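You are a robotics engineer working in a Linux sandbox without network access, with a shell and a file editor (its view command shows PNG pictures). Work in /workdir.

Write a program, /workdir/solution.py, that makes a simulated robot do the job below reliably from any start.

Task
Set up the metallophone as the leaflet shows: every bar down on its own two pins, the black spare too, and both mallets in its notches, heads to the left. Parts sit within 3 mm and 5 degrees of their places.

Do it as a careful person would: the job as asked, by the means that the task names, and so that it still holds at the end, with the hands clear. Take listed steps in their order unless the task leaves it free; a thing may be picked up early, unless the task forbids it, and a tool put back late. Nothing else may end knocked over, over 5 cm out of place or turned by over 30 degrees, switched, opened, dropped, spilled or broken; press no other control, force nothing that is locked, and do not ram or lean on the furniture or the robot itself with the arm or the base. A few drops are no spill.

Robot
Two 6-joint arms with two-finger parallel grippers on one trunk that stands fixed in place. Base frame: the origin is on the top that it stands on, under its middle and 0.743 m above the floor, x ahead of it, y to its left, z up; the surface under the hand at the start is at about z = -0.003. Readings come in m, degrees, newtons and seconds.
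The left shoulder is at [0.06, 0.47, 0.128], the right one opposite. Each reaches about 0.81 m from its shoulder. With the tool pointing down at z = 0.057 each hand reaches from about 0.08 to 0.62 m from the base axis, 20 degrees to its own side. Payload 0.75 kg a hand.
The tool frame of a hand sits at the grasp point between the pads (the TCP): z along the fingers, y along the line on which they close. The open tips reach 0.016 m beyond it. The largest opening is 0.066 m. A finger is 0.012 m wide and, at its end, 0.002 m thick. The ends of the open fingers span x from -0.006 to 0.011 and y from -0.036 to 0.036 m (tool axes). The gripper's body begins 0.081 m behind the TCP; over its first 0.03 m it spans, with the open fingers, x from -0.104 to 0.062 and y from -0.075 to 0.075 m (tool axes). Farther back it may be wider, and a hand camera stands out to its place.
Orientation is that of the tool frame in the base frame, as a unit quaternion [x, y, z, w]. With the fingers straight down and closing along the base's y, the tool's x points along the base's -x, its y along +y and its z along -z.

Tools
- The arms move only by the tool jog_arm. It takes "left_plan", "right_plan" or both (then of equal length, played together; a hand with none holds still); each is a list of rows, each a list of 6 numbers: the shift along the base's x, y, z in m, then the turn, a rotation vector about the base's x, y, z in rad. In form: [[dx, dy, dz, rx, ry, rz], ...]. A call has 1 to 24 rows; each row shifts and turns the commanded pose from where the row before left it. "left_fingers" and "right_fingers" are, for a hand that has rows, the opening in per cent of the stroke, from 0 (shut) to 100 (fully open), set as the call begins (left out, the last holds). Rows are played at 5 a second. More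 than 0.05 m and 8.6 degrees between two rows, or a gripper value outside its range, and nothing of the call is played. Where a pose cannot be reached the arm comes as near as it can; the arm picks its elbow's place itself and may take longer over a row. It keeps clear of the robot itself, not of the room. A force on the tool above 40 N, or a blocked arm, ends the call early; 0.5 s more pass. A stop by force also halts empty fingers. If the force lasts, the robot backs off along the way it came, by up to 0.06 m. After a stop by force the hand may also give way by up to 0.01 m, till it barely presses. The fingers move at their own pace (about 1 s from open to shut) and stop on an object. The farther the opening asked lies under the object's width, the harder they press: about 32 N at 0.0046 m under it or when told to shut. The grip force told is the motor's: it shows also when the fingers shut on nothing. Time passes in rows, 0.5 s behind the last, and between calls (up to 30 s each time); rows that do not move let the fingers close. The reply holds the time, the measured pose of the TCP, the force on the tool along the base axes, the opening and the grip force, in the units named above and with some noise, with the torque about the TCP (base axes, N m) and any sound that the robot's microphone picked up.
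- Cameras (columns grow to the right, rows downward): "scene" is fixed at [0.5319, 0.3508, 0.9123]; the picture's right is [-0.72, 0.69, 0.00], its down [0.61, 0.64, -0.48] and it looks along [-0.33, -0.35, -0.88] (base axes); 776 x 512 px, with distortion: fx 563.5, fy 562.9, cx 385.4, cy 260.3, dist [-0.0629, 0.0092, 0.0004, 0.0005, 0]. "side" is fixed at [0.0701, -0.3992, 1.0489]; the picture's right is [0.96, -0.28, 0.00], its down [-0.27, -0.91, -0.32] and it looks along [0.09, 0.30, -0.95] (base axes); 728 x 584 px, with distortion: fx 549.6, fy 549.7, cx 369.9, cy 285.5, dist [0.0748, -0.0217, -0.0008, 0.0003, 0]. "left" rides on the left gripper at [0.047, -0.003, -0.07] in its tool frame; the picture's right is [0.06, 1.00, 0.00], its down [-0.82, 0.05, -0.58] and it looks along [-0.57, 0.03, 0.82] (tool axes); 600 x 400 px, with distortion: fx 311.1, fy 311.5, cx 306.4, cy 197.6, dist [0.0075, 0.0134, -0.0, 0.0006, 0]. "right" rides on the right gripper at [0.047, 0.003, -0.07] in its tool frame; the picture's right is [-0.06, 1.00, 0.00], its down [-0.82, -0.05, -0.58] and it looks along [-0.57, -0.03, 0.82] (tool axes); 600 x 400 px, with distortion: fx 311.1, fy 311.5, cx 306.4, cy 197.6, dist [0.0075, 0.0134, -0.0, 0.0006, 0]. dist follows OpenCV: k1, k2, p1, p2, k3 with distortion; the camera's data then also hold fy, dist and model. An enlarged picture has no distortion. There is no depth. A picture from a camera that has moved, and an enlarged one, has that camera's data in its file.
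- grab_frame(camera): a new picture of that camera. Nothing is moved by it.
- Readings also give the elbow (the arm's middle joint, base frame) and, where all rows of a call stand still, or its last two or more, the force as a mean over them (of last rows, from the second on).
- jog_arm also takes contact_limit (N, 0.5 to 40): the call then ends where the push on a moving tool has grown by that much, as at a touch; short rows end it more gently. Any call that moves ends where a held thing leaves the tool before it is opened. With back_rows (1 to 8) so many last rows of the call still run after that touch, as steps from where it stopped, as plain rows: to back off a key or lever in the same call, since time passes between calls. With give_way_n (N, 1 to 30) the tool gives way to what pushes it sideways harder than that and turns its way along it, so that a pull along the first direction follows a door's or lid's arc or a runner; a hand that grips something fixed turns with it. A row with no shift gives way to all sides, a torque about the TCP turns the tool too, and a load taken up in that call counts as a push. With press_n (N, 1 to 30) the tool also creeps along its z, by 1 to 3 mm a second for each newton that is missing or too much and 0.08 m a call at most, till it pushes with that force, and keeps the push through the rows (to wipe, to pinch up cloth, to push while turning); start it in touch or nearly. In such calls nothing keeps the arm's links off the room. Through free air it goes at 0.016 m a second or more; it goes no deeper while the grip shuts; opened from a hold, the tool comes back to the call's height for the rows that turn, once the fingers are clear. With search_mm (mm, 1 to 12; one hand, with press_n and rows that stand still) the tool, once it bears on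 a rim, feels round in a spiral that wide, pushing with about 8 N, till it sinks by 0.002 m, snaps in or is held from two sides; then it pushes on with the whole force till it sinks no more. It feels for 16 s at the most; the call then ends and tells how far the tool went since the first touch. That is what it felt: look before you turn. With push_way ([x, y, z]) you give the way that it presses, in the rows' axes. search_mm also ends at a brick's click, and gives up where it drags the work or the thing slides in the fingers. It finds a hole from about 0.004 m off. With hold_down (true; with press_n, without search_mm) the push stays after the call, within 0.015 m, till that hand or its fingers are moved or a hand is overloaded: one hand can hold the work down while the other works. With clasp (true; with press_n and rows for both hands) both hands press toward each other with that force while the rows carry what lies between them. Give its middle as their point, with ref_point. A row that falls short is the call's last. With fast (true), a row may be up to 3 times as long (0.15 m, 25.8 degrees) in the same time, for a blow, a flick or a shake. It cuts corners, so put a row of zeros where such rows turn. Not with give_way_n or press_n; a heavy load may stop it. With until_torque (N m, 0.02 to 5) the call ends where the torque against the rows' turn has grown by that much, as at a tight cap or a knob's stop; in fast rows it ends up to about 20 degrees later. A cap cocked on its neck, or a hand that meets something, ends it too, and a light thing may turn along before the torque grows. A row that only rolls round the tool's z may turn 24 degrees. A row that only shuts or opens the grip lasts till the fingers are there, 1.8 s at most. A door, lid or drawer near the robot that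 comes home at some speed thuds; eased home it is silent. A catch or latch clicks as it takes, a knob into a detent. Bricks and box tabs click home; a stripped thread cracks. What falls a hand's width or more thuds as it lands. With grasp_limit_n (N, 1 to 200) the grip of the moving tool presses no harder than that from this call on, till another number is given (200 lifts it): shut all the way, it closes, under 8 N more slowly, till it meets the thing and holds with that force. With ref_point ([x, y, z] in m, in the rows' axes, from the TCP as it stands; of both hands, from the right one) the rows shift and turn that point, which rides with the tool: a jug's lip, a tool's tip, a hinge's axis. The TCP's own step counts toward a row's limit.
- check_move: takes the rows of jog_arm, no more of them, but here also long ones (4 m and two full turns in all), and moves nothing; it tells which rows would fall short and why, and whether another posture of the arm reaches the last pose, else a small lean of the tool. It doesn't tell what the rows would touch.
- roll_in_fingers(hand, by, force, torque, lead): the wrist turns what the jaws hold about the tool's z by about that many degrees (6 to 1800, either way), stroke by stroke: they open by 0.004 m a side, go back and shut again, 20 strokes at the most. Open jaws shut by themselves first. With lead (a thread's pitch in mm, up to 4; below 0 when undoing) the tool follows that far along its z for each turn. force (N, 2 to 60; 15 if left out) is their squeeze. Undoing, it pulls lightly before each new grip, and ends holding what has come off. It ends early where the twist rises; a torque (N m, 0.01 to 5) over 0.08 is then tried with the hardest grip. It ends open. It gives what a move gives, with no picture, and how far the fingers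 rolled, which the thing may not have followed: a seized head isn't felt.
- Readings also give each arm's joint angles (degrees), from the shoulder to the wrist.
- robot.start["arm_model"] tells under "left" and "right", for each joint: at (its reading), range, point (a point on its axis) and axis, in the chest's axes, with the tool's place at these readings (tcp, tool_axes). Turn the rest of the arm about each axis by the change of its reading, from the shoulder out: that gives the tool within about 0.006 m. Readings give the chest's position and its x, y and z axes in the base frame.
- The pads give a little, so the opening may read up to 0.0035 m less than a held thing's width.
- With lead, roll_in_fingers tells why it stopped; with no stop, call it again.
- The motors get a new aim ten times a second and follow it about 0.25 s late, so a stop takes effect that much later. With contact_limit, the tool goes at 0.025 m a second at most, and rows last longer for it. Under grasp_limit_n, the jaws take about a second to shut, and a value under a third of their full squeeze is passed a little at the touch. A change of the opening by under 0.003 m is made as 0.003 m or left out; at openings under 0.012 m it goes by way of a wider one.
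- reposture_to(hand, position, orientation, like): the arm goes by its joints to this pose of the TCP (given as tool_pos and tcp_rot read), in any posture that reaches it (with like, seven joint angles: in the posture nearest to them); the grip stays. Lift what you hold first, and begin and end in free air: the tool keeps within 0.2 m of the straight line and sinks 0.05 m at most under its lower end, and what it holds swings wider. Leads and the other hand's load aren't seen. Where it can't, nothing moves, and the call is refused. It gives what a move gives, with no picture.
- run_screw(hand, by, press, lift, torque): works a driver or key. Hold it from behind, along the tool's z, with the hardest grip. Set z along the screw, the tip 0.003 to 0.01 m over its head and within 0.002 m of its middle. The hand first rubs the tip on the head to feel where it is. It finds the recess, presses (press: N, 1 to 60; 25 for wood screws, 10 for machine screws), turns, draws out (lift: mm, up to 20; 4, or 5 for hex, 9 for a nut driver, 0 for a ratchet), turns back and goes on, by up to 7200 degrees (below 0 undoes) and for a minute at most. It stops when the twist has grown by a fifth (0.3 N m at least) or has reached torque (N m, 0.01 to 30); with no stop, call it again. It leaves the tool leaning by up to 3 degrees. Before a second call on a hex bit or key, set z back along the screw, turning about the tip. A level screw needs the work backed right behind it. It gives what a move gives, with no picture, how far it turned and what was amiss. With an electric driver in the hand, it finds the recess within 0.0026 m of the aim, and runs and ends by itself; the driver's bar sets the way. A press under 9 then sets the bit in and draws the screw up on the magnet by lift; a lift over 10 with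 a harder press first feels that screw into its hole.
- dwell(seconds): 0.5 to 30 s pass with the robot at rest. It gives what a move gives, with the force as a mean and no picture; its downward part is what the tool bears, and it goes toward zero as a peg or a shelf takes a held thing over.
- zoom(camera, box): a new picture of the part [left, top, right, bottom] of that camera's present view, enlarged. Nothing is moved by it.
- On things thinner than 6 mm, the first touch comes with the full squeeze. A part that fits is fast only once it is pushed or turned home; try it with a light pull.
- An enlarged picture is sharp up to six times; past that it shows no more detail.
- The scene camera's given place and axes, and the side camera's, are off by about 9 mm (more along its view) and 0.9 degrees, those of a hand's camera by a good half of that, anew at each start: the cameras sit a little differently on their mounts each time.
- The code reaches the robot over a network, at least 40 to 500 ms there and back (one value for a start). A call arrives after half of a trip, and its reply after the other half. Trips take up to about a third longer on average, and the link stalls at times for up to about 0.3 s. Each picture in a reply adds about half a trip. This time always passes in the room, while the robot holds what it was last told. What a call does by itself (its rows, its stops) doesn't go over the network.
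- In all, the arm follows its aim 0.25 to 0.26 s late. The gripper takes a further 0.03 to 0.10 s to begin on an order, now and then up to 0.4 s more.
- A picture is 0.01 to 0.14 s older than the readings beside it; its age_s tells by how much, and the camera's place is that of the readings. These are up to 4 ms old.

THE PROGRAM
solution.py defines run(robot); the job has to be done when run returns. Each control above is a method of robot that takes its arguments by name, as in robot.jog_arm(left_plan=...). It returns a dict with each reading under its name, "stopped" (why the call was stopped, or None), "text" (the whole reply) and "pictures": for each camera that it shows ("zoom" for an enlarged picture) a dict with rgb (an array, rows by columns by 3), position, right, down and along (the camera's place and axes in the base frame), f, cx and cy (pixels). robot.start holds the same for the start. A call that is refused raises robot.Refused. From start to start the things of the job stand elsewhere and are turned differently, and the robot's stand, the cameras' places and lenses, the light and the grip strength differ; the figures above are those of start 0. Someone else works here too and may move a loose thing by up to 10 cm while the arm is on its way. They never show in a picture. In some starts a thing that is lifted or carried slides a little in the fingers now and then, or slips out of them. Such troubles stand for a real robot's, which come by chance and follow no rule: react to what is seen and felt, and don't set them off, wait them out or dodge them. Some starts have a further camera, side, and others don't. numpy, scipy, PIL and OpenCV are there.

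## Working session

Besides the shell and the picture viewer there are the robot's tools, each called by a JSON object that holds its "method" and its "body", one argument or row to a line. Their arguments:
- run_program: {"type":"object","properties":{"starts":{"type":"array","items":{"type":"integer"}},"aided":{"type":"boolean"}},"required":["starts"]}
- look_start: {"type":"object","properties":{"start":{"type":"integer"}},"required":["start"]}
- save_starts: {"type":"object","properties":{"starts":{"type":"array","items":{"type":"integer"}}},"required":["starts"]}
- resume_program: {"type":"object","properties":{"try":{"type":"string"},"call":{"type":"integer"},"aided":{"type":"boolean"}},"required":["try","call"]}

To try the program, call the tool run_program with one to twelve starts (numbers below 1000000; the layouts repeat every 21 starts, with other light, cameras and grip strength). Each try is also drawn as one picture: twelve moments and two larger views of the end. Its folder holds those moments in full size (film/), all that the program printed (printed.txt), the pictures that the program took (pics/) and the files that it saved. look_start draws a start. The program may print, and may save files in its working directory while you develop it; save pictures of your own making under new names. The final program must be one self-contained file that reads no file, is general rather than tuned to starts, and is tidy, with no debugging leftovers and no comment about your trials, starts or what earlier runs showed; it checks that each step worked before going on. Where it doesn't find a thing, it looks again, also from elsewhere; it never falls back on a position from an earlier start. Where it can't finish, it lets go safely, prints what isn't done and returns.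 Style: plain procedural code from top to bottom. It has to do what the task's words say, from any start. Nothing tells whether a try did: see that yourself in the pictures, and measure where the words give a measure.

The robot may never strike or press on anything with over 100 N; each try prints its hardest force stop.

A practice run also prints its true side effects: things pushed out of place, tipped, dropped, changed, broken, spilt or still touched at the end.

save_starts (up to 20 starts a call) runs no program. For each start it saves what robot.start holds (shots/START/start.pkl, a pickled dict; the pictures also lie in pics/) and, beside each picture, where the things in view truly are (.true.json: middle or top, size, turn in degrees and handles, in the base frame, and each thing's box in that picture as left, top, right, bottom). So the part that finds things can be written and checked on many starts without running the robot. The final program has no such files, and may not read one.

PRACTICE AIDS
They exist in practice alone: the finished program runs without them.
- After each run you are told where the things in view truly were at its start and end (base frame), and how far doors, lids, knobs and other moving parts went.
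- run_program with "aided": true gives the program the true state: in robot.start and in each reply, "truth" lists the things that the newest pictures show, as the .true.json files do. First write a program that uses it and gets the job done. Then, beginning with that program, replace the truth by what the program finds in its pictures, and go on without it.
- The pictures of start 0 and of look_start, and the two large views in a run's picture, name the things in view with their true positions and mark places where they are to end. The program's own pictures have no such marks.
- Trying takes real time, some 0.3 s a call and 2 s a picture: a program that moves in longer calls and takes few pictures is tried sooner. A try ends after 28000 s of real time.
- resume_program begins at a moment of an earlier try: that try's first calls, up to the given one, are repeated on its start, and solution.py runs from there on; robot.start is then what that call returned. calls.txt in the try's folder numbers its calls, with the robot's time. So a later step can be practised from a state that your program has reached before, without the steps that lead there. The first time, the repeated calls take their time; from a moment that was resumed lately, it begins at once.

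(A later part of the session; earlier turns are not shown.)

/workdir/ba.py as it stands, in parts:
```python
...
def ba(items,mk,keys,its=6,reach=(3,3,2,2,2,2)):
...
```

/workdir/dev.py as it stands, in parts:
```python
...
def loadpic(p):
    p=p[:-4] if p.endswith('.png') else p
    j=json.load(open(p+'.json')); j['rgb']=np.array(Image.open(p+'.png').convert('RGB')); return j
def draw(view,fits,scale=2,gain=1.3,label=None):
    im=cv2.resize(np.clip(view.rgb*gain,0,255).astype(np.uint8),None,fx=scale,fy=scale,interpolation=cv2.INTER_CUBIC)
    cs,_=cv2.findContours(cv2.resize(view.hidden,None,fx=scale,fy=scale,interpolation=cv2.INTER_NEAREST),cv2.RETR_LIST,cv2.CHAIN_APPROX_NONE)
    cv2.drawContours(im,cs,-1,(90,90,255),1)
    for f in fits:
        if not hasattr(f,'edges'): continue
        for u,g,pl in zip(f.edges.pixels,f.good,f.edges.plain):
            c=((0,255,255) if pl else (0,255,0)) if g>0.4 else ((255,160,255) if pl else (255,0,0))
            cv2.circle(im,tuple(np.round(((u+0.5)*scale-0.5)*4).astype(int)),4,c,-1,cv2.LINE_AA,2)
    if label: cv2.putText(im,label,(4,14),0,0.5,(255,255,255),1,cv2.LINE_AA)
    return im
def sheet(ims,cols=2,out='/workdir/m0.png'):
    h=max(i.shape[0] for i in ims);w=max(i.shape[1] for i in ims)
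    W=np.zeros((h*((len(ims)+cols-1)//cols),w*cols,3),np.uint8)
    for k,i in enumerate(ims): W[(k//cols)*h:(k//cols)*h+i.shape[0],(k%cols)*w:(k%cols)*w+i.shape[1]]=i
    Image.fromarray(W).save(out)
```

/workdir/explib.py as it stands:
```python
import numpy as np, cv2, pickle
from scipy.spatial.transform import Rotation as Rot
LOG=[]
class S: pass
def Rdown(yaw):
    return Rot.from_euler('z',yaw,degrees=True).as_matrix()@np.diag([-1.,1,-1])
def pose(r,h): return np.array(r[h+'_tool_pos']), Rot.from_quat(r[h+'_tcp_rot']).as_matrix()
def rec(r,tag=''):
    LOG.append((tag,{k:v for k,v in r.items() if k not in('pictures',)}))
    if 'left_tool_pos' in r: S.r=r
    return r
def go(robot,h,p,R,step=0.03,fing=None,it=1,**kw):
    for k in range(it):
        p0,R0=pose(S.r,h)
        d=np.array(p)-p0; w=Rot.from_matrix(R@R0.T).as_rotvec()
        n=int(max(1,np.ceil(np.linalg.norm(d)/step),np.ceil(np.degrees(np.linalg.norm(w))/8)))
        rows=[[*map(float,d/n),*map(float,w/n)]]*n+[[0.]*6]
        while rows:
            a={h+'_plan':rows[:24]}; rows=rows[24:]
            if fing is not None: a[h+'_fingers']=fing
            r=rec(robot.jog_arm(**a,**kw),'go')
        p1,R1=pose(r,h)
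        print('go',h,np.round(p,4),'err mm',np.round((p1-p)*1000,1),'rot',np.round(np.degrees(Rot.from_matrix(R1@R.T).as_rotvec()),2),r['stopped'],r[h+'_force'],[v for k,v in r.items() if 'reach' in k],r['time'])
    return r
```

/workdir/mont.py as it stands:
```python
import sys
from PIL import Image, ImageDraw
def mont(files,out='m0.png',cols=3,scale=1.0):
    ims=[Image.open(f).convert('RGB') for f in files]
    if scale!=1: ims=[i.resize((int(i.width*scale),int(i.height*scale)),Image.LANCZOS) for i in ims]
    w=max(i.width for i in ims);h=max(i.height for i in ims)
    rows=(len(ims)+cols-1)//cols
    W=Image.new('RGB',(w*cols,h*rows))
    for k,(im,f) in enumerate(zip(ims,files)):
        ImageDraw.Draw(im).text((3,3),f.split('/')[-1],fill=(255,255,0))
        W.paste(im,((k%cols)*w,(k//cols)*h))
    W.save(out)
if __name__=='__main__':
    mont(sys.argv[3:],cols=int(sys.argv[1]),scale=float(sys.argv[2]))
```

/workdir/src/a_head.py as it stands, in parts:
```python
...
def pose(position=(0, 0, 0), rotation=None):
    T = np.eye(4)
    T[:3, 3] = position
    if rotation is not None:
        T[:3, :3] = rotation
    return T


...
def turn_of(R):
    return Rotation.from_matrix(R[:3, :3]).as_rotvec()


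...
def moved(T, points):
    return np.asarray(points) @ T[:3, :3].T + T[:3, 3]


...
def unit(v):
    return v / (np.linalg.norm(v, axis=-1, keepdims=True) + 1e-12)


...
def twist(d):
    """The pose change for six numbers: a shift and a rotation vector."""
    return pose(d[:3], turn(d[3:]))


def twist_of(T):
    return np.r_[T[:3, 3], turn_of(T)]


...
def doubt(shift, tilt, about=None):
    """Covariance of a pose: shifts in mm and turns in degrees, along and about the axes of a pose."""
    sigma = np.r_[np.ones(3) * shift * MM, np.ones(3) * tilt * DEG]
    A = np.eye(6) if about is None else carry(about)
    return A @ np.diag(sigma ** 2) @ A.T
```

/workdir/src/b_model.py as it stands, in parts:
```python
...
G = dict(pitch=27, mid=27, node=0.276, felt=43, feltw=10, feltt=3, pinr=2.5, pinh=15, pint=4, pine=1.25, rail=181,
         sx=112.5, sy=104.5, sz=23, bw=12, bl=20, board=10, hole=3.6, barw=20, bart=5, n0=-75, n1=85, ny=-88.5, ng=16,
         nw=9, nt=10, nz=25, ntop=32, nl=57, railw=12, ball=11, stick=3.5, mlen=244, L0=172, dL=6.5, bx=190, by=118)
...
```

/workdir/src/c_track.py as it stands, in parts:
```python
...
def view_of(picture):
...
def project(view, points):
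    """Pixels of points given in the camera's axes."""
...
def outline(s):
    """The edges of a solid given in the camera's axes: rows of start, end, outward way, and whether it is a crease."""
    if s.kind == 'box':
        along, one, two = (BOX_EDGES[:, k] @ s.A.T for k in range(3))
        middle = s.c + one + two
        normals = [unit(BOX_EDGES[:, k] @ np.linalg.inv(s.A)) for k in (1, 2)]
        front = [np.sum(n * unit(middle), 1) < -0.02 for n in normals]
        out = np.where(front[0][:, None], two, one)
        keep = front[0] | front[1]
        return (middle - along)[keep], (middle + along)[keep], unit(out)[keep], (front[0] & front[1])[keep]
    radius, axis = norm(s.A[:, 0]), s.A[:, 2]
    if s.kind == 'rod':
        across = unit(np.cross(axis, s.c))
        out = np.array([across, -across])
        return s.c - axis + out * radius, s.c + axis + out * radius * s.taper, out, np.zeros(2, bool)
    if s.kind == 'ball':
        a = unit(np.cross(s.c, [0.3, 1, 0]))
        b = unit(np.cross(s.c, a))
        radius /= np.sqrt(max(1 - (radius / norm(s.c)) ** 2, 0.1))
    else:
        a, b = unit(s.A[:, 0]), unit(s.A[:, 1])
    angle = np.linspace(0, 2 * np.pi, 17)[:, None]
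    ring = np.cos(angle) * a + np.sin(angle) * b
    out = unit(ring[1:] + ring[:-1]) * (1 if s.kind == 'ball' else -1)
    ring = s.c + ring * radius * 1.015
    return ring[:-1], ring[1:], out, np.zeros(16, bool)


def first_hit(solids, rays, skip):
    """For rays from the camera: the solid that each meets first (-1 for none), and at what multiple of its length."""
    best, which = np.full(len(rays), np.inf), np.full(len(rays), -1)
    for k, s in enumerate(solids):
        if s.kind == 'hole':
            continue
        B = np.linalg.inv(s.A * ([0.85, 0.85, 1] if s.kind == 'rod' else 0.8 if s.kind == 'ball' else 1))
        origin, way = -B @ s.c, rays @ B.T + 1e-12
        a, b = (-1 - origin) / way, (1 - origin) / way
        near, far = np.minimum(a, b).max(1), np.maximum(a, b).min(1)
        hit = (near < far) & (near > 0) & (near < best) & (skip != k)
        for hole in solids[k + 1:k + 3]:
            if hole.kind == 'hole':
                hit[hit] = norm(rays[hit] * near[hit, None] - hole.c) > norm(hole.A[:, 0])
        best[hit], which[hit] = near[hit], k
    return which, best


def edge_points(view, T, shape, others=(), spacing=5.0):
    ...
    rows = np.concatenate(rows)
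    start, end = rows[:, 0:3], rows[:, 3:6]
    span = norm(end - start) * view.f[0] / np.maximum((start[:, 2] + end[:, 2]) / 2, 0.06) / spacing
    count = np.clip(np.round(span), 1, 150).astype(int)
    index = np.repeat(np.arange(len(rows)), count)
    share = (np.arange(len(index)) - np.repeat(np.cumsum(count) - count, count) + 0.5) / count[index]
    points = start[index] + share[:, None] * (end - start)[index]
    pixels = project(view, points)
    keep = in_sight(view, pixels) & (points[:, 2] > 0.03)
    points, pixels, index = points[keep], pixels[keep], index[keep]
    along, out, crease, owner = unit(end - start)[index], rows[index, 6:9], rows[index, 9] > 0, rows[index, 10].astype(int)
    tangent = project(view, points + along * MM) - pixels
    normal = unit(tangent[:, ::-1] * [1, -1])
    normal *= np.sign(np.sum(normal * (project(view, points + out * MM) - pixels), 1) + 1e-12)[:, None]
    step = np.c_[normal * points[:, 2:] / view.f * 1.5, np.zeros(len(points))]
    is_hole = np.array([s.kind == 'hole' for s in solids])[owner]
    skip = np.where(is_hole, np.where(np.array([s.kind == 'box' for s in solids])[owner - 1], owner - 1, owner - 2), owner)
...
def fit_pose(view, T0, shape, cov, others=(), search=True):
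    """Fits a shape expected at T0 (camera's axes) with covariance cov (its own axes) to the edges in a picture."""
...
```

View /workdir/m0.png

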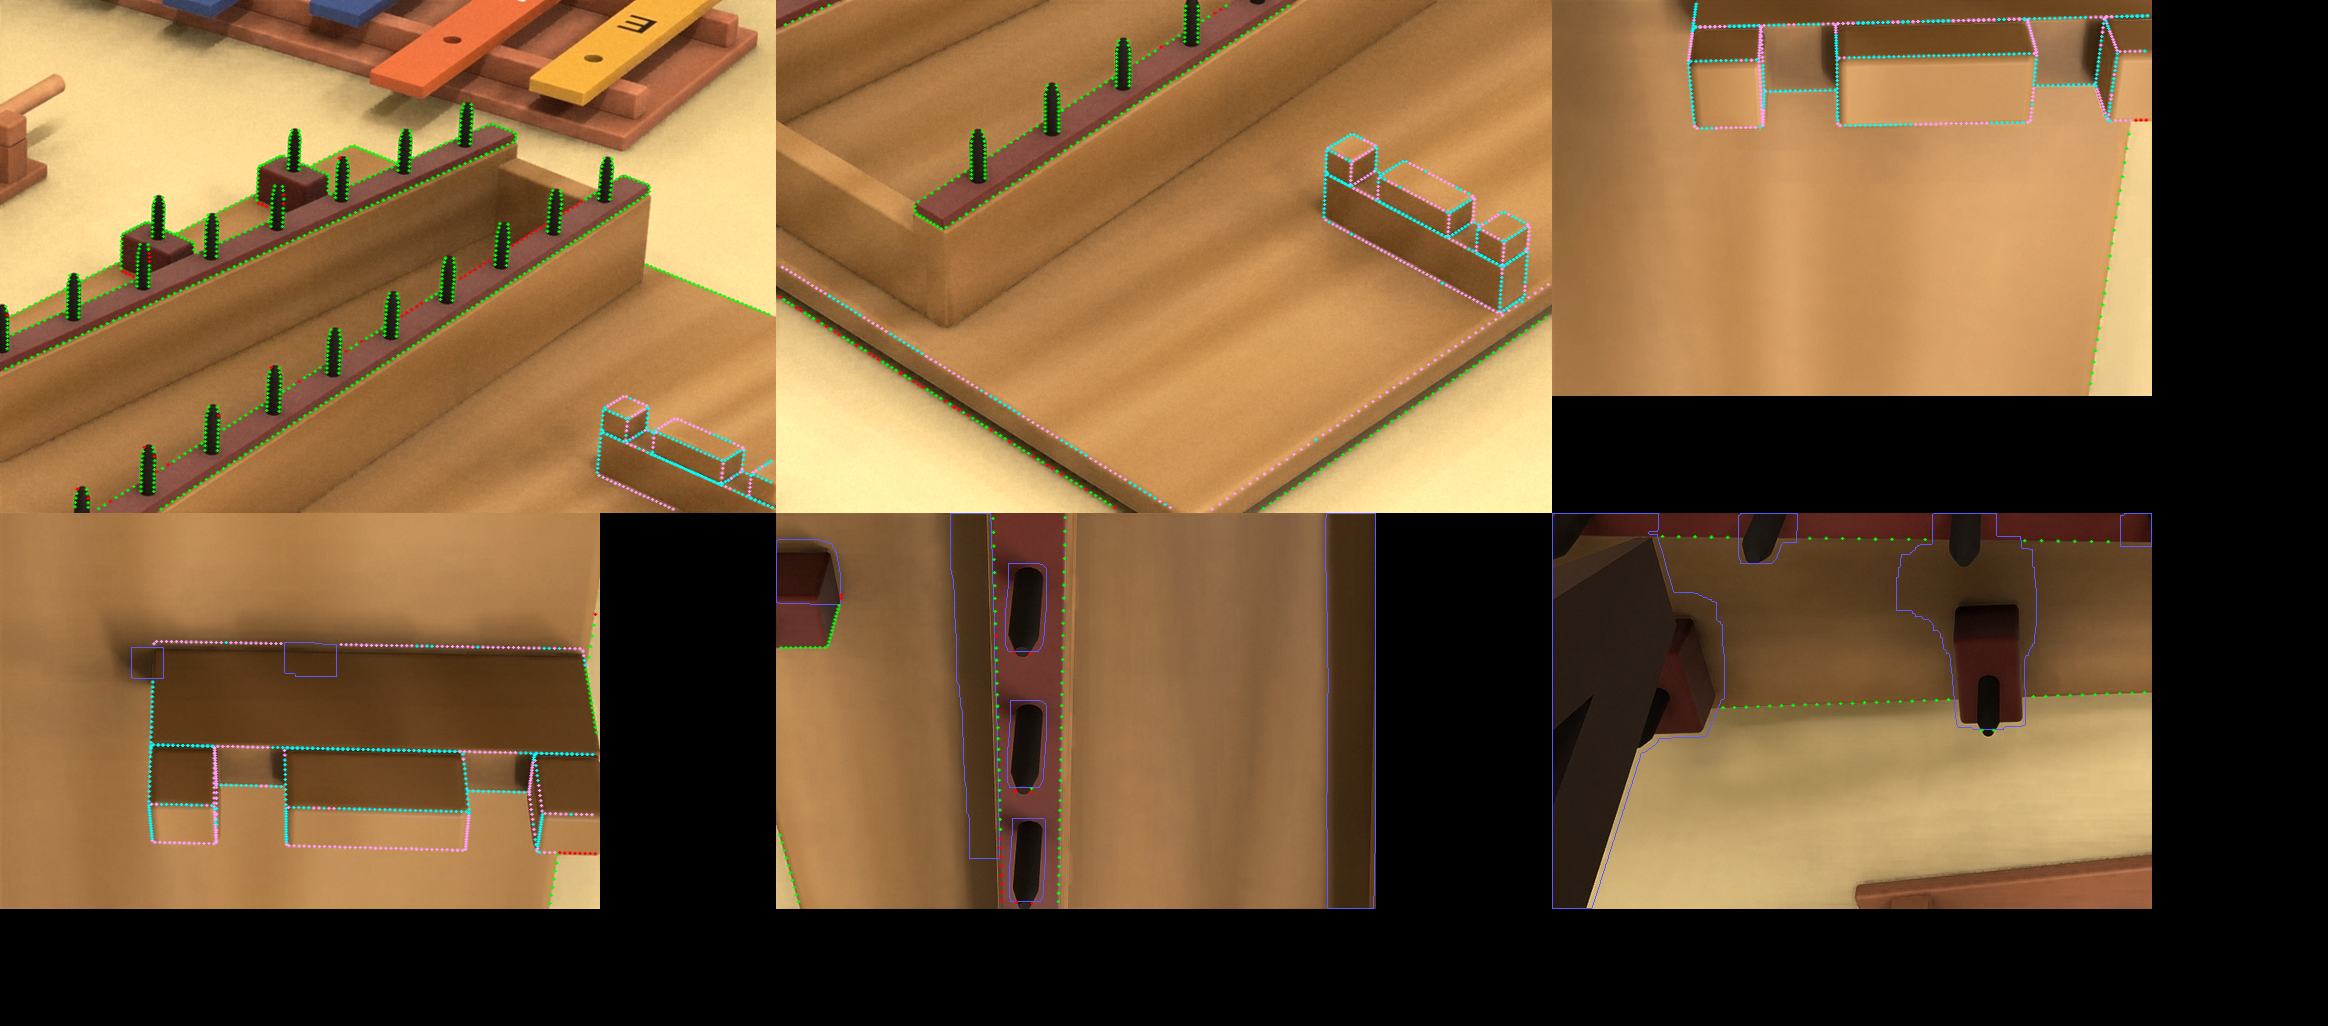

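```bash
cd /workdir; python3 - <<'E'
import re
s=open('src/b_model.py').read()
s=re.sub(r"G = dict\(.*?by=118\)", """G = dict(pitch=27, mid=27, node=0.276, felt=42.7, feltw=9.7, feltt=2.7, pinr=1.7, pinh=15, pint=3.5, pine=0.8, rail=180,
         sx=112, sy=104, sz=22.6, bw=11.4, bl=19.4, board=10, hole=3.2, barw=20, bart=5, n0=-75, n1=85, ny=-88.4, ng=15.7,
         nw=8.9, nt=9.7, nz=24, ntop=31.3, nl=56.5, railw=12, ball=11, stick=3.5, mlen=244, L0=172, dL=6.5, bx=189.7, by=117.7,
         ax=20,ay=20,az=-20,tbx=6,tby=1.5,tz=16,tcx=-6,tcy=0,tcz=16,dx=-15,dy=0,dz=-30)""", s, flags=re.S)
s+='''

def finger_outline(width):
    """The edges by which the hand's camera sees the two fingers, in the tool's axes."""
    corners = np.array([(G['ax'],G['ay'],G['az']), (G['tbx'],G['tby'],G['tz']), (G['tcx'],G['tcy'],G['tcz']), (G['dx'],G['dy'],G['dz'])]) * MM + (0, width / 2, 0)
    parts = []
    for side in (-1, 1):
        points = corners * (1, side, 1)
        for a, b, out in zip(points, points[1:], ((1, 0, 1), (0, -side, 0), (0, -side, 0))):
            A = np.array([out, np.cross(out, b - a), (b - a) / 2]).T
            parts.append(SimpleNamespace(kind='line', c=(a + b) / 2, A=A, colour='pin', trust=1.0, taper=1.0))
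    return parts
'''
open('src/b_model.py','w').write(s)
s=open('src/c_track.py').read()
s=s.replace("""    if s.kind == 'rod':
        across""","""    if s.kind == 'line':
        return (s.c - axis)[None], (s.c + axis)[None], unit(s.A.T[:1]), np.zeros(1, bool)
    if s.kind == 'rod':
        across""").replace("""        if s.kind == 'hole':
            continue""","""        if s.kind in ('hole', 'line'):
            continue""").replace("points[:, 2] > 0.03)","points[:, 2] > 0.02)")
open('src/c_track.py','w').write(s)
E
cat > t2.py <<'E'
from ba import *
from scipy.optimize import least_squares
M={}
for h in ('left','right'):
    L=[]
    for s in range(21):
        d=pickle.load(open(f'shots/{s}/start.pkl','rb')); v=view_of(d['pictures'][h])
        T=pose(d[h+'_tool_pos'],Rotation.from_quat(d[h+'_tcp_rot']).as_matrix()); L.append(inv(T)@v.T)
    M[h]=pose(np.mean([l[:3,3] for l in L],0),Rotation.from_matrix([l[:3,:3] for l in L]).mean().as_matrix())
    print(h,M[h][:3,3]*1000,np.std([l[:3,3] for l in L],0)*1000,M[h][:3,:3].round(4),turn_of(M[h]).round(5).tolist())
print([ (pickle.load(open(f'shots/{s}/start.pkl','rb'))['pictures']['left']['f']) for s in range(21)])
D='runs/006_start18/pics/'
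v=view_of(loadpic(D+'071_left'))
obs={0.066:{-1:[(0,187),(183,120),(188,153),(128,400)],1:[(600,216),(424,136),(414,167),(521,400)]},0.02:{-1:[(110,183),(267,127),(270,157),(207,400)],1:[(470,192),(343,131),(339,160),(378,400)]}}
def res(x):
    P=np.array([(x[0],x[1],-20),(x[2],x[3],x[4]),(x[5],x[6],x[7]),(x[8],x[9],-30)])*MM
    T=inv(M['left'])@twist(x[10:]); r=[]
    for w,o in obs.items():
        for sd,q in o.items():
            u=project(v,moved(T,(P+(0,w/2,0))*(1,sd,1))); q=np.array(q,float)
            r+=list((u[1:3]-q[1:3]).ravel())
            for a,b in ((1,0),(2,3)):
                t=unit(u[b]-u[a]); dd=q[b]-u[a]; r.append(t[0]*dd[1]-t[1]*dd[0])
    return r+list(x[10:13]/0.004)+list(x[13:]/0.008)+[(x[4]-16)*3]
x=least_squares(res,np.r_[20,20,6,1.5,16,-6,0,16,-15,0,np.zeros(6)]); print(x.x,np.array(x.fun))
for k,a in zip('ax ay tbx tby tz tcx tcy tcz dx dy'.split(),x.x): G[k]=a
items=[]
for n,w in (('071',.066),('074',.046),('076',.030),('079',.020),('081',0.006)):
    v=view_of(loadpic(D+n+'_left')); T0=inv(M['left']); cov=doubt(3.5,0.4,M['left'])
    f=fit_pose(v,T0,finger_outline(w),cov); items.append(dict(view=v,T=f.T,T0=T0,cov=cov,arg=w)); print(n,f.support,twist_of(inv(M['left'])@inv(f.T))*[1000,1000,1000,57,57,57])
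for s in range(21):
  for h in M:
    d=pickle.load(open(f'shots/{s}/start.pkl','rb')); v=view_of(d['pictures'][h]);T0=inv(M[h]); cov=doubt(3.5,0.4,M[h])
    f=fit_pose(v,T0,finger_outline(.066),cov); items.append(dict(view=v,T=f.T,T0=T0,cov=cov,arg=.066))
ba(items,finger_outline,'ax ay tbx tby tz tcx tcy tcz dx dy'.split())
E=np.array([twist_of(I['T0']@inv(I['T']))*[1000,1000,1000,57,57,57] for I in items]); print(E[:12]); print(E[5:].mean(0),E[5:].std(0))
sheet([draw(I['view'],[fit_pose(I['view'],I['T'],finger_outline(I['arg']),doubt(0.3,0.1),search=False)],1,2) for I in items[:6]],3)
E
python3 t2.py
```

```text
left [ 47.182  -3.478 -68.981] [0.219 0.195 0.312] [[ 0.06  -0.816 -0.574]
 [ 0.998  0.049  0.035]
 [-0.001 -0.576  0.818]] [-0.49096, -0.46158, 1.45931]
right [ 47.432   2.942 -69.475] [0.131 0.125 0.157] [[-0.059 -0.817 -0.574]
 [ 0.998 -0.049 -0.033]
 [-0.001 -0.575  0.818]] [-0.47019, -0.49737, 1.574]
[311.1, 311.1, 311.1, 311.1, 311.1, 311.1, 311.1, 311.1, 311.1, 311.1, 311.1, 311.1, 311.1, 311.1, 311.1, 311.1, 311.1, 311.1, 311.1, 311.1, 311.1]
[-23.411 111.765  12.239   1.276  15.932   3.114   0.523  14.376 -18.282   6.128  -0.     -0.     -0.      0.033   0.002  -0.008] [  2.456   4.18    3.973   2.916   3.961 -22.033  -0.227  -3.357   1.011  -4.417   3.675 -20.836   0.767   0.205   0.559   1.31    3.745  14.868   3.025  -1.02    1.465
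   0.398   4.812  13.028  -0.079  -0.116  -0.066   4.177   0.233  -1.038  -0.203]
071 0.4125465480864466 [ 1.591 -2.474  4.567  0.216  0.031 -0.508]
074 0.35645069274854085 [ 1.458  0.925  0.281  0.174  0.052 -0.041]
076 0.4186580022794369 [ 3.163  2.564  5.263  0.255 -0.023  0.042]
079 0.5155371801666749 [2.63  0.704 6.448 0.294 0.118 0.136]
081 0.7421271853279833 [ 3.59  -0.165  1.33  -0.027 -0.774  0.829]
ax=-40.82(2.1) ay=152.2(5.1) tbx=7.996(0.55) tby=2.059(0.16) tz=20.33(0.67) tcx=-2.646(0.55) tcy=1.344(0.11) tcz=18.79(0.6) dx=-20.14(0.6) dy=6.15(0.13)
[np.float64(0.46), np.float64(0.32), np.float64(0.42), np.float64(0.42), np.float64(0.55), np.float64(0.33), np.float64(0.32), np.float64(0.39), np.float64(0.37), np.float64(0.46), np.float64(0.39), np.float64(0.38), np.float64(0.31), np.float64(0.48), np.float64(0.47), np.float64(0.43), np.float64(0.3), np.float64(0.4), np.float64(0.29), np.float64(0.26), np.float64(0.26), np.float64(0.28), np.float64(0.28), np.float64(0.37), np.float64(0.2), np.float64(0.27), np.float64(0.39), np.float64(0.35), np.float64(0.31), np.float64(0.54), np.float64(0.25), np.float64(0.4), np.float64(0.46), np.float64(0.36), np.float64(0.32), np.float64(0.3), np.float64(0.34), np.float64(0.42), np.float64(0.32), np.float64(0.31), np.float64(0.45), np.float64(0.26), np.float64(0.3), np.float64(0.31), np.float64(0.41), np.float64(0.32), np.float64(0.3)]
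[[  0.117  -1.766   8.175  -0.249   0.71   -0.497]
 [  0.705   2.233   3.175   0.04    0.403  -0.201]
 [  2.987   3.682   7.742   0.025   0.013   0.216]
 [  2.797   1.931   8.276   0.274  -0.077   0.277]
 [  3.91    1.675  -3.461  -0.445  -0.921   0.788]
 [ -3.526  -5.897  -4.301  -0.043  -0.378   0.92 ]
 [  2.677  -1.291  -0.687  -0.378  -0.269  -0.111]
 [  2.092  -1.544  -7.225  -0.031   0.097   0.069]
 [  4.118   3.983  13.414   0.44   -0.452   0.259]
 [ -0.277  -3.21   -7.472   0.037   0.433  -0.057]
 [  3.158  -4.482   2.213  -0.176  -0.892   0.224]
 [ -2.09   -0.522 -12.107   0.445  -0.314  -0.24 ]]
[ 0.365 -0.26  -0.537 -0.007 -0.148  0.031] [3.377 2.4   6.732 0.266 0.636 0.389]
```

View /workdir/m0.png

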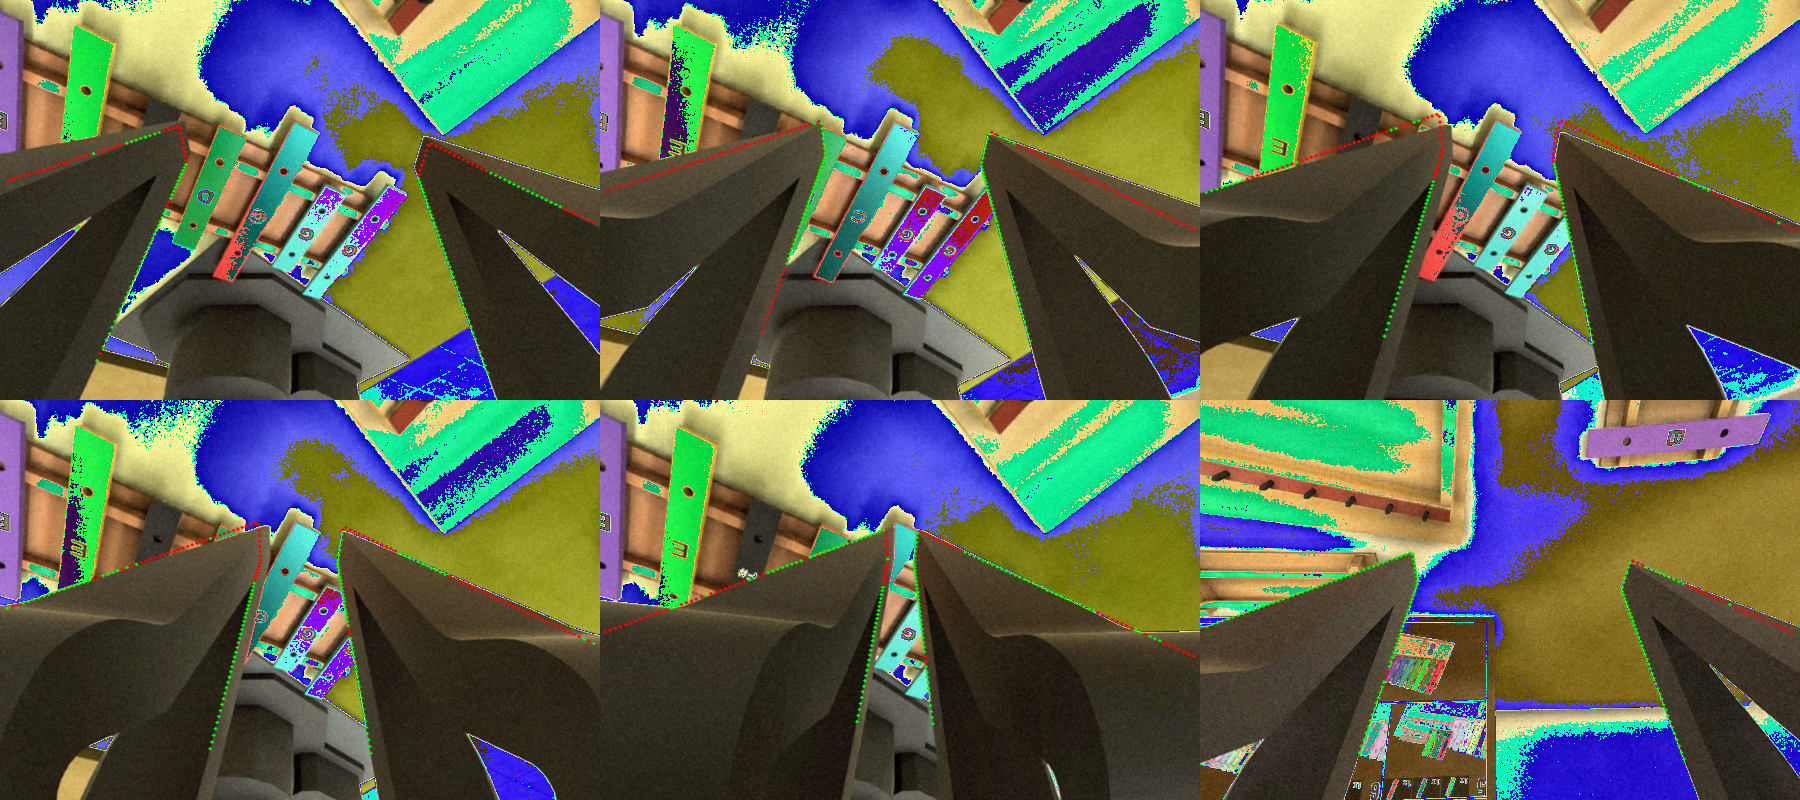

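```bash
cd /workdir; sed -i 's/view.rgb\*gain/view.rgb*float(gain)/' dev.py; cat explib.py > solution.py; cat >> solution.py <<'E'
def grab(robot,cam,tag=''):
    r=robot.grab_frame(camera=cam); LOG.append(('pic',dict(cam=cam,tag=tag,pic=r['pictures'][cam],r={k:v for k,v in S.r.items() if k!='pictures'})))
def run(robot):
    rec(robot.start); LOG.append(('start',robot.start))
    rng=np.random.default_rng(1)
    go(robot,'left',[0.35,0.58,0.12],Rdown(0))
    go(robot,'right',[0.35,-0.58,0.12],Rdown(0))
    for h in ('left','right'):
        for f in (100,70,45,30,12,0):
            r=rec(robot.jog_arm(**{h+'_plan':[[0]*6]*5,h+'_fingers':f})); grab(robot,h,'finger')
            if f in(30,0): robot.zoom(camera=h,box=[230,90,380,190])
        rec(robot.jog_arm(**{h+'_plan':[[0]*6]*5,h+'_fingers':100}))
    # start 12: frame (0.21,-0.036) yaw -80
    R=Rot.from_euler('y',-20,degrees=True).as_matrix()@Rdown(10)
    go(robot,'right',[0.3,-0.2,0.2],Rdown(10))
    go(robot,'right',[0.42,-0.10,0.18],R,it=2); grab(robot,'right','leaf')
    robot.zoom(camera='right',box=[180,30,420,190])
    robot.zoom(camera='right',box=[180,110,420,270])
    for h,sg in (('right',-1),('left',1)):
        for k in range(14):
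            p=[rng.uniform(0.17,0.3),sg*rng.uniform(0.0,0.12)-0.02+0.04*(sg>0),rng.uniform(0.09,0.16)]
            yaw=[10,10,10,10,10,10,-sg*60,-sg*90,-sg*90,-sg*130,-sg*170,-sg*170,-sg*90,10][k]
            if abs(yaw)>100: p[0]=rng.uniform(0.26,0.3)
            go(robot,h,p,Rdown(yaw)); grab(robot,h,'frame')
        go(robot,h,[0.24,sg*0.08-0.02,0.14],Rdown(10)); grab(robot,h,'line')
        for d in ([0,0,-0.025],[0,0,-0.025],[0.004,0,0],[0.004,0,0],[-0.008,0,0],[0,0.008,0],[0,-0.008,0],[0,0,0.01]):
            rec(robot.jog_arm(**{h+'_plan':[d+[0,0,0],[0]*6]})); grab(robot,h,'line')
        go(robot,h,[0.3,sg*0.2,0.2],Rdown(0))
        go(robot,h,[0.3,sg*0.5,0.2],Rdown(0))
    pickle.dump(LOG,open('log.pkl','wb'))
E
```

```text
(no output)
```

{"method": "run_program", "body": {
  "starts": [12]
}}

```text
start 12: the program ran to its end; ended at 174 s after 134 calls; force stops 0; side effects: none; picture: runs/007_start12/film.png
truly, at the start (base frame, m): metallophone frame middle [0.21, -0.036, 0.028], turned -80.0 degrees; long red bar middle [0.181, 0.29, 0.017], turned 19.0 degrees; long orange bar middle [0.308, -0.353, 0.017], turned -5.0 degrees; long yellow bar middle [0.308, 0.334, 0.017], turned 19.0 degrees; long green bar middle [0.487, -0.369, 0.017], turned -5.0 degrees; long teal bar middle [0.096, 0.261, 0.017], turned 19.0 degrees; long blue bar middle [0.398, -0.361, 0.017], turned -5.0 degrees; long purple bar middle [0.351, 0.349, 0.017], turned 19.0 degrees; short red bar middle [0.443, -0.365, 0.017], turned -5.0 degrees; short orange bar middle [0.223, 0.305, 0.017], turned 19.0 degrees; short yellow bar middle [0.263, -0.349, 0.017], turned -5.0 degrees; short green bar middle [0.532, -0.373, 0.017], turned -5.0 degrees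; short teal bar middle [0.138, 0.275, 0.017], turned 19.0 degrees; short blue bar middle [0.353, -0.357, 0.017], turned -5.0 degrees; spare black bar middle [0.266, 0.32, 0.017], turned 19.0 degrees; ball mallet middle [0.369, -0.028, 0.02], turned -80.0 degrees
truly, at the end (base frame, m): metallophone frame middle [0.21, -0.036, 0.028], turned -80.0 degrees; long red bar middle [0.181, 0.29, 0.017], turned 19.0 degrees; long orange bar middle [0.308, -0.353, 0.017], turned -5.0 degrees; long yellow bar middle [0.308, 0.334, 0.017], turned 19.0 degrees; long green bar middle [0.487, -0.369, 0.017], turned -5.0 degrees; long teal bar middle [0.096, 0.261, 0.017], turned 19.0 degrees; long blue bar middle [0.398, -0.361, 0.017], turned -5.0 degrees; long purple bar middle [0.351, 0.349, 0.017], turned 19.0 degrees; short red bar middle [0.443, -0.365, 0.017], turned -5.0 degrees; short orange bar middle [0.223, 0.305, 0.017], turned 19.0 degrees; short yellow bar middle [0.263, -0.349, 0.017], turned -5.0 degrees; short green bar middle [0.532, -0.373, 0.017], turned -5.0 degrees; short teal bar middle [0.138, 0.275, 0.017], turned 19.0 degrees; short blue bar middle [0.353, -0.357, 0.017], turned -5.0 degrees; spare black bar middle [0.266, 0.32, 0.017], turned 19.0 degrees; ball mallet middle [0.369, -0.028, 0.02], turned -80.0 degrees
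[] 80.3
go right [ 0.2784 -0.0248  0.127 ] err mm [ 1.7 -3.7  5.2] rot [ 0.45 -0.15  0.24] None [-3.4, -7.7, -2.2] [] 82.5
go right [ 0.1781 -0.097   0.1497] err mm [ 0.9  3.6 -1.2] rot [-1.94 -0.97  0.16] None [1.7, 6.7, 0.0] [] 86.2
go right [ 0.2471 -0.0512  0.1488] err mm [-3.2 -3.1  1.6] rot [-1.42 -0.81  0.33] None [-2.3, -4.9, -0.5] [] 90.0
go right [ 0.24 -0.1   0.14] err mm [ 3.2  3.5 -3.2] rot [-0.47  0.07 -0.6 ] None [3.5, 6.8, 0.7] [] 91.9
go right [ 0.3 -0.2  0.2] err mm [0.5 4.3 0.7] rot [ 0.34  0.   -0.11] None [-0.2, 1.5, -3.1] [] 108.6
go right [ 0.3 -0.5  0.2] err mm [ 2.5  0.8 10. ] rot [ 1.49 -0.46 -0.23] None [4.0, 0.0, 0.5] [] 111.9
go left [0.2362 0.0813 0.1427] err mm [ 3.6  5.8 -3.6] rot [ 1.39 -0.11  0.1 ] None [-2.7, 6.5, -1.9] [] 116.5
go left [0.1892 0.1184 0.1378] err mm [-0.5 -3.3 -1.9] rot [0.56 0.16 0.1 ] None [3.4, -5.5, 0.1] [] 118.4
go left [0.2723 0.043  0.1462] err mm [-4.9  0.5  4.5] rot [-0.35  0.08 -0.02] None [-3.1, 3.9, -1.8] [] 120.8
go left [0.1949 0.0298 0.1499] err mm [ 5.5 -1.9 -9.3] rot [ 0.55  0.28 -0.13] None [3.5, -8.8, 0.6] [] 122.9
go left [0.282  0.1252 0.123 ] err mm [-1.7 -0.8  5.8] rot [-0.23 -0.02  0.44] None [3.9, -7.8, 0.9] [] 125.4
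go left [0.2056 0.0209 0.1352] err mm [2.4 3.2 1.3] rot [-0.44 -0.27 -0.13] None [-2.9, 6.9, -1.5] [] 128.0
go left [0.2636 0.1203 0.1097] err mm [-2.3 -2.5 -3.4] rot [0.6 1.5 0.1] None [3.1, -6.5, -0.2] [] 131.3
go left [0.198  0.0967 0.1464] err mm [ 2.4  3.8 -4.1] rot [0.32 0.97 0.4 ] None [-0.4, 0.0, -3.2] [] 133.6
go left [0.2953 0.0381 0.1238] err mm [-5.9 -0.9  6.6] rot [-0.89  0.08 -0.65] None [-4.8, 8.4, -1.7] [] 135.9
go left [0.261  0.0707 0.1313] err mm [ 7.1 -1.2 -3.7] rot [0.44 0.96 0.67] None [3.7, -8.7, -0.4] [] 138.6
go left [0.2954 0.1303 0.1479] err mm [-3.9 -2.3  1.2] rot [-0.7   1.43 -0.6 ] None [4.8, -7.1, 1.0] [] 141.3
go left [0.2685 0.0495 0.1438] err mm [1.4 3.2 4.4] rot [-0.21 -0.25 -0.36] None [-3.2, 6.8, -2.2] [] 143.4
go left [0.2781 0.0275 0.1478] err mm [ 1.   0.8 -0.1] rot [ 1.62 -0.65  0.16] None [-3.7, 9.3, -2.0] [] 147.3
go left [0.1914 0.065  0.1122] err mm [ 2.  -2.  -4.7] rot [ 2.67 -0.23 -0.02] None [3.7, -7.3, -0.9] [] 151.5
go left [0.24 0.06 0.14] err mm [-5.9 -1.   4.9] rot [-0.31 -0.37  0.33] None [-3.1, 6.7, -1.5] [] 153.5
go left [0.3 0.2 0.2] err mm [-2.1 -4.6  4.5] rot [-0.34  0.92  0.11] None [0.8, -1.6, -2.6] [] 170.4
go left [0.3 0.5 0.2] err mm [ 2.9 -2.5  5.5] rot [-1.95 -0.34 -0.11] None [3.7, -0.2, 2.6] [] 173.6
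```

```bash
cd /workdir; d=$(ls -d runs/* | tail -1); ls $d;  python3 mont.py 3 1 $(ls $d/pics/*zoom.png)
```

```text
calls.txt
film
film.png
log.pkl
pics
printed.txt
solution.py
```

View /workdir/m0.png

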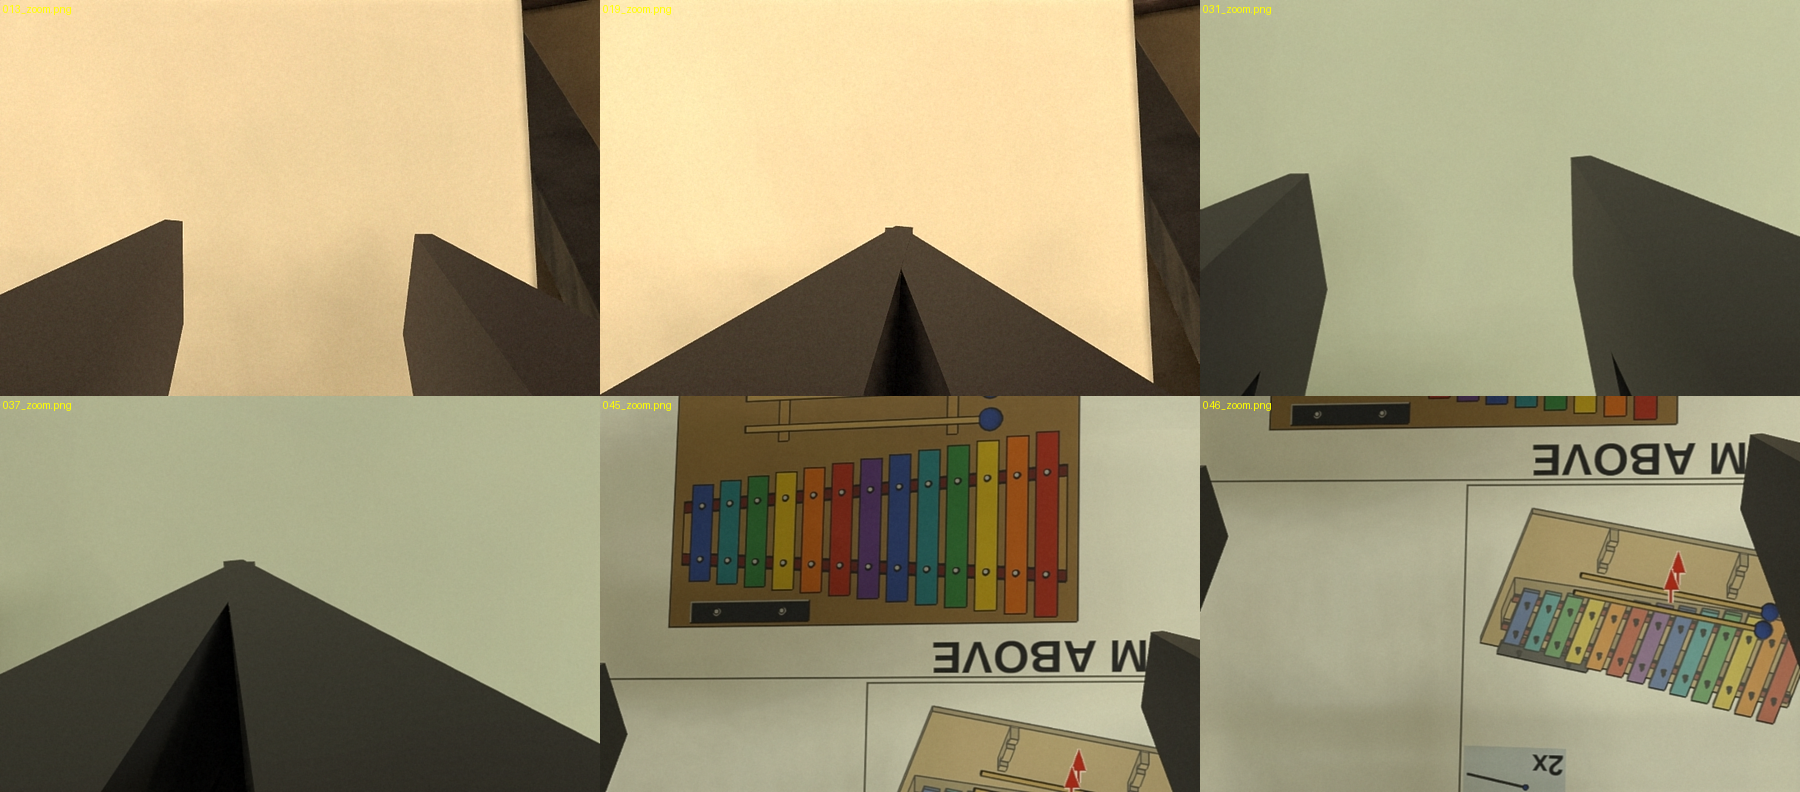

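```bash
cd /workdir; cat > t3.py <<'E'
from dev import *
im=np.array(Image.open('runs/007_start12/pics/045_zoom.png').convert('RGB'))
src=np.array([(447,76),(446,178),(102,110),(100,163),(117,215),(182,215),(300,90),(298,172),(478,225),(69,231)],float)
g=cv2.cvtColor(im,cv2.COLOR_RGB2GRAY).astype(float)
for k in range(8):
    x,y=src[k].astype(int); p=im[y-3:y+4,x-3:x+4].min(2).astype(float); w=np.clip(p-0.7*p.max(),0,None); yy,xx=np.mgrid[-3:4,-3:4]; src[k]=[x+(w*xx).sum()/w.sum(),y+(w*yy).sum()/w.sum()]
dst=np.array([(-162,27-47.5),(-162,27+47.5),(162,27-25.9),(162,27+25.9),(143.5,104),(80.5,104),(-27,27-38.5),(-27,27+38.5),(-190,118),(190,118)])
H,_=cv2.findHomography(src,dst); print(cv2.perspectiveTransform(src[None],H)[0]-dst)
S=np.array([[4,0,800],[0,-4,500],[0,0,1]])
out=cv2.warpPerspective(im,S@H,(1600,1000),flags=cv2.INTER_CUBIC)[700:]
for x in range(-130,140,10): cv2.line(out,(800+4*x,0),(800+4*x,12),(255,255,255),1); cv2.putText(out,str(x),(788+4*x,25),0,0.35,(255,255,255))
Image.fromarray(out).save('m0.png')
b=(out[...,2].astype(int)-out[...,0]>20); b[:40]=0; b[:,500:]=0; b[160:]=0
ys,xs=np.nonzero(b); print((xs.min()-800)/4,(xs.max()-800)/4,(xs.mean()-800)/4,(500-700-ys.mean())/4)
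row=out[88:98].mean(0).sum(1); 
from scipy.signal import find_peaks
print((find_peaks(-row,prominence=15)[0]-800)/4)
row=out[55:65].mean(0).sum(1);print((find_peaks(-row,prominence=15)[0]-800)/4)
E
python3 t3.py
cat > t2.py <<'E'
from ba import *
from scipy.optimize import least_squares
L=pickle.load(open('runs/007_start12/log.pkl','rb'))
P=[x for t,x in L if t=='pic' and x['tag']=='finger']
def lines(v):
    g=v.rgb.mean(2); thr=(np.median(g[20:60,250:350])+np.median(g[330:390,60:90]))/2
    m=cv2.morphologyEx((g<thr).astype(np.uint8),cv2.MORPH_OPEN,np.ones((3,3)))
    return m
ims=[]
for x in P:
    v=view_of(x['pic']); h=x['cam']; T=pose(x['r'][h+'_tool_pos'],Rotation.from_quat(x['r'][h+'_tcp_rot']).as_matrix()); M=inv(T)@v.T
    print(h,x['r'][h+'_gripper_width'],M[:3,3]*1000)
    ims.append(np.clip(v.rgb*2.5,0,255).astype(np.uint8))
sheet([ims[k] for k in (0,1,3,6,7,9)],3,'m1.png')
E
python3 t2.py
```

```text
[[-0.092  0.241]
 [ 0.525  0.021]
 [-0.039 -0.209]
 [ 0.251 -0.109]
 [ 0.355 -0.246]
 [ 0.118  0.068]
 [-0.293  0.072]
 [ 0.175 -0.173]
 [-0.423 -0.152]
 [-0.575  0.487]]
-120.25 -102.0 -110.74116862919351 -72.29154632303933
[-190.75 -149.75 -121.75 -101.25    3.    115.75  121.75  183.5   188.5 ]
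[-190.75 -117.75 -103.25  -81.    -71.25   75.25   78.5    82.     89.    188.75]
left 0.0659 [ 47.039  -3.712 -68.74 ]
left 0.0461 [ 46.933  -3.409 -68.943]
left 0.0301 [ 46.976  -3.537 -68.658]
left 0.0198 [ 46.839  -3.574 -68.746]
left 0.008 [ 46.938  -3.875 -68.743]
left 0.0 [ 46.707  -3.817 -68.732]
right 0.0659 [ 47.471   3.083 -69.652]
right 0.0461 [ 47.51    3.32  -69.549]
right 0.0301 [ 47.288   3.168 -69.44 ]
right 0.0198 [ 47.289   2.968 -69.446]
right 0.008 [ 47.467   2.932 -69.46 ]
right 0.0 [ 47.468   2.971 -69.457]
```

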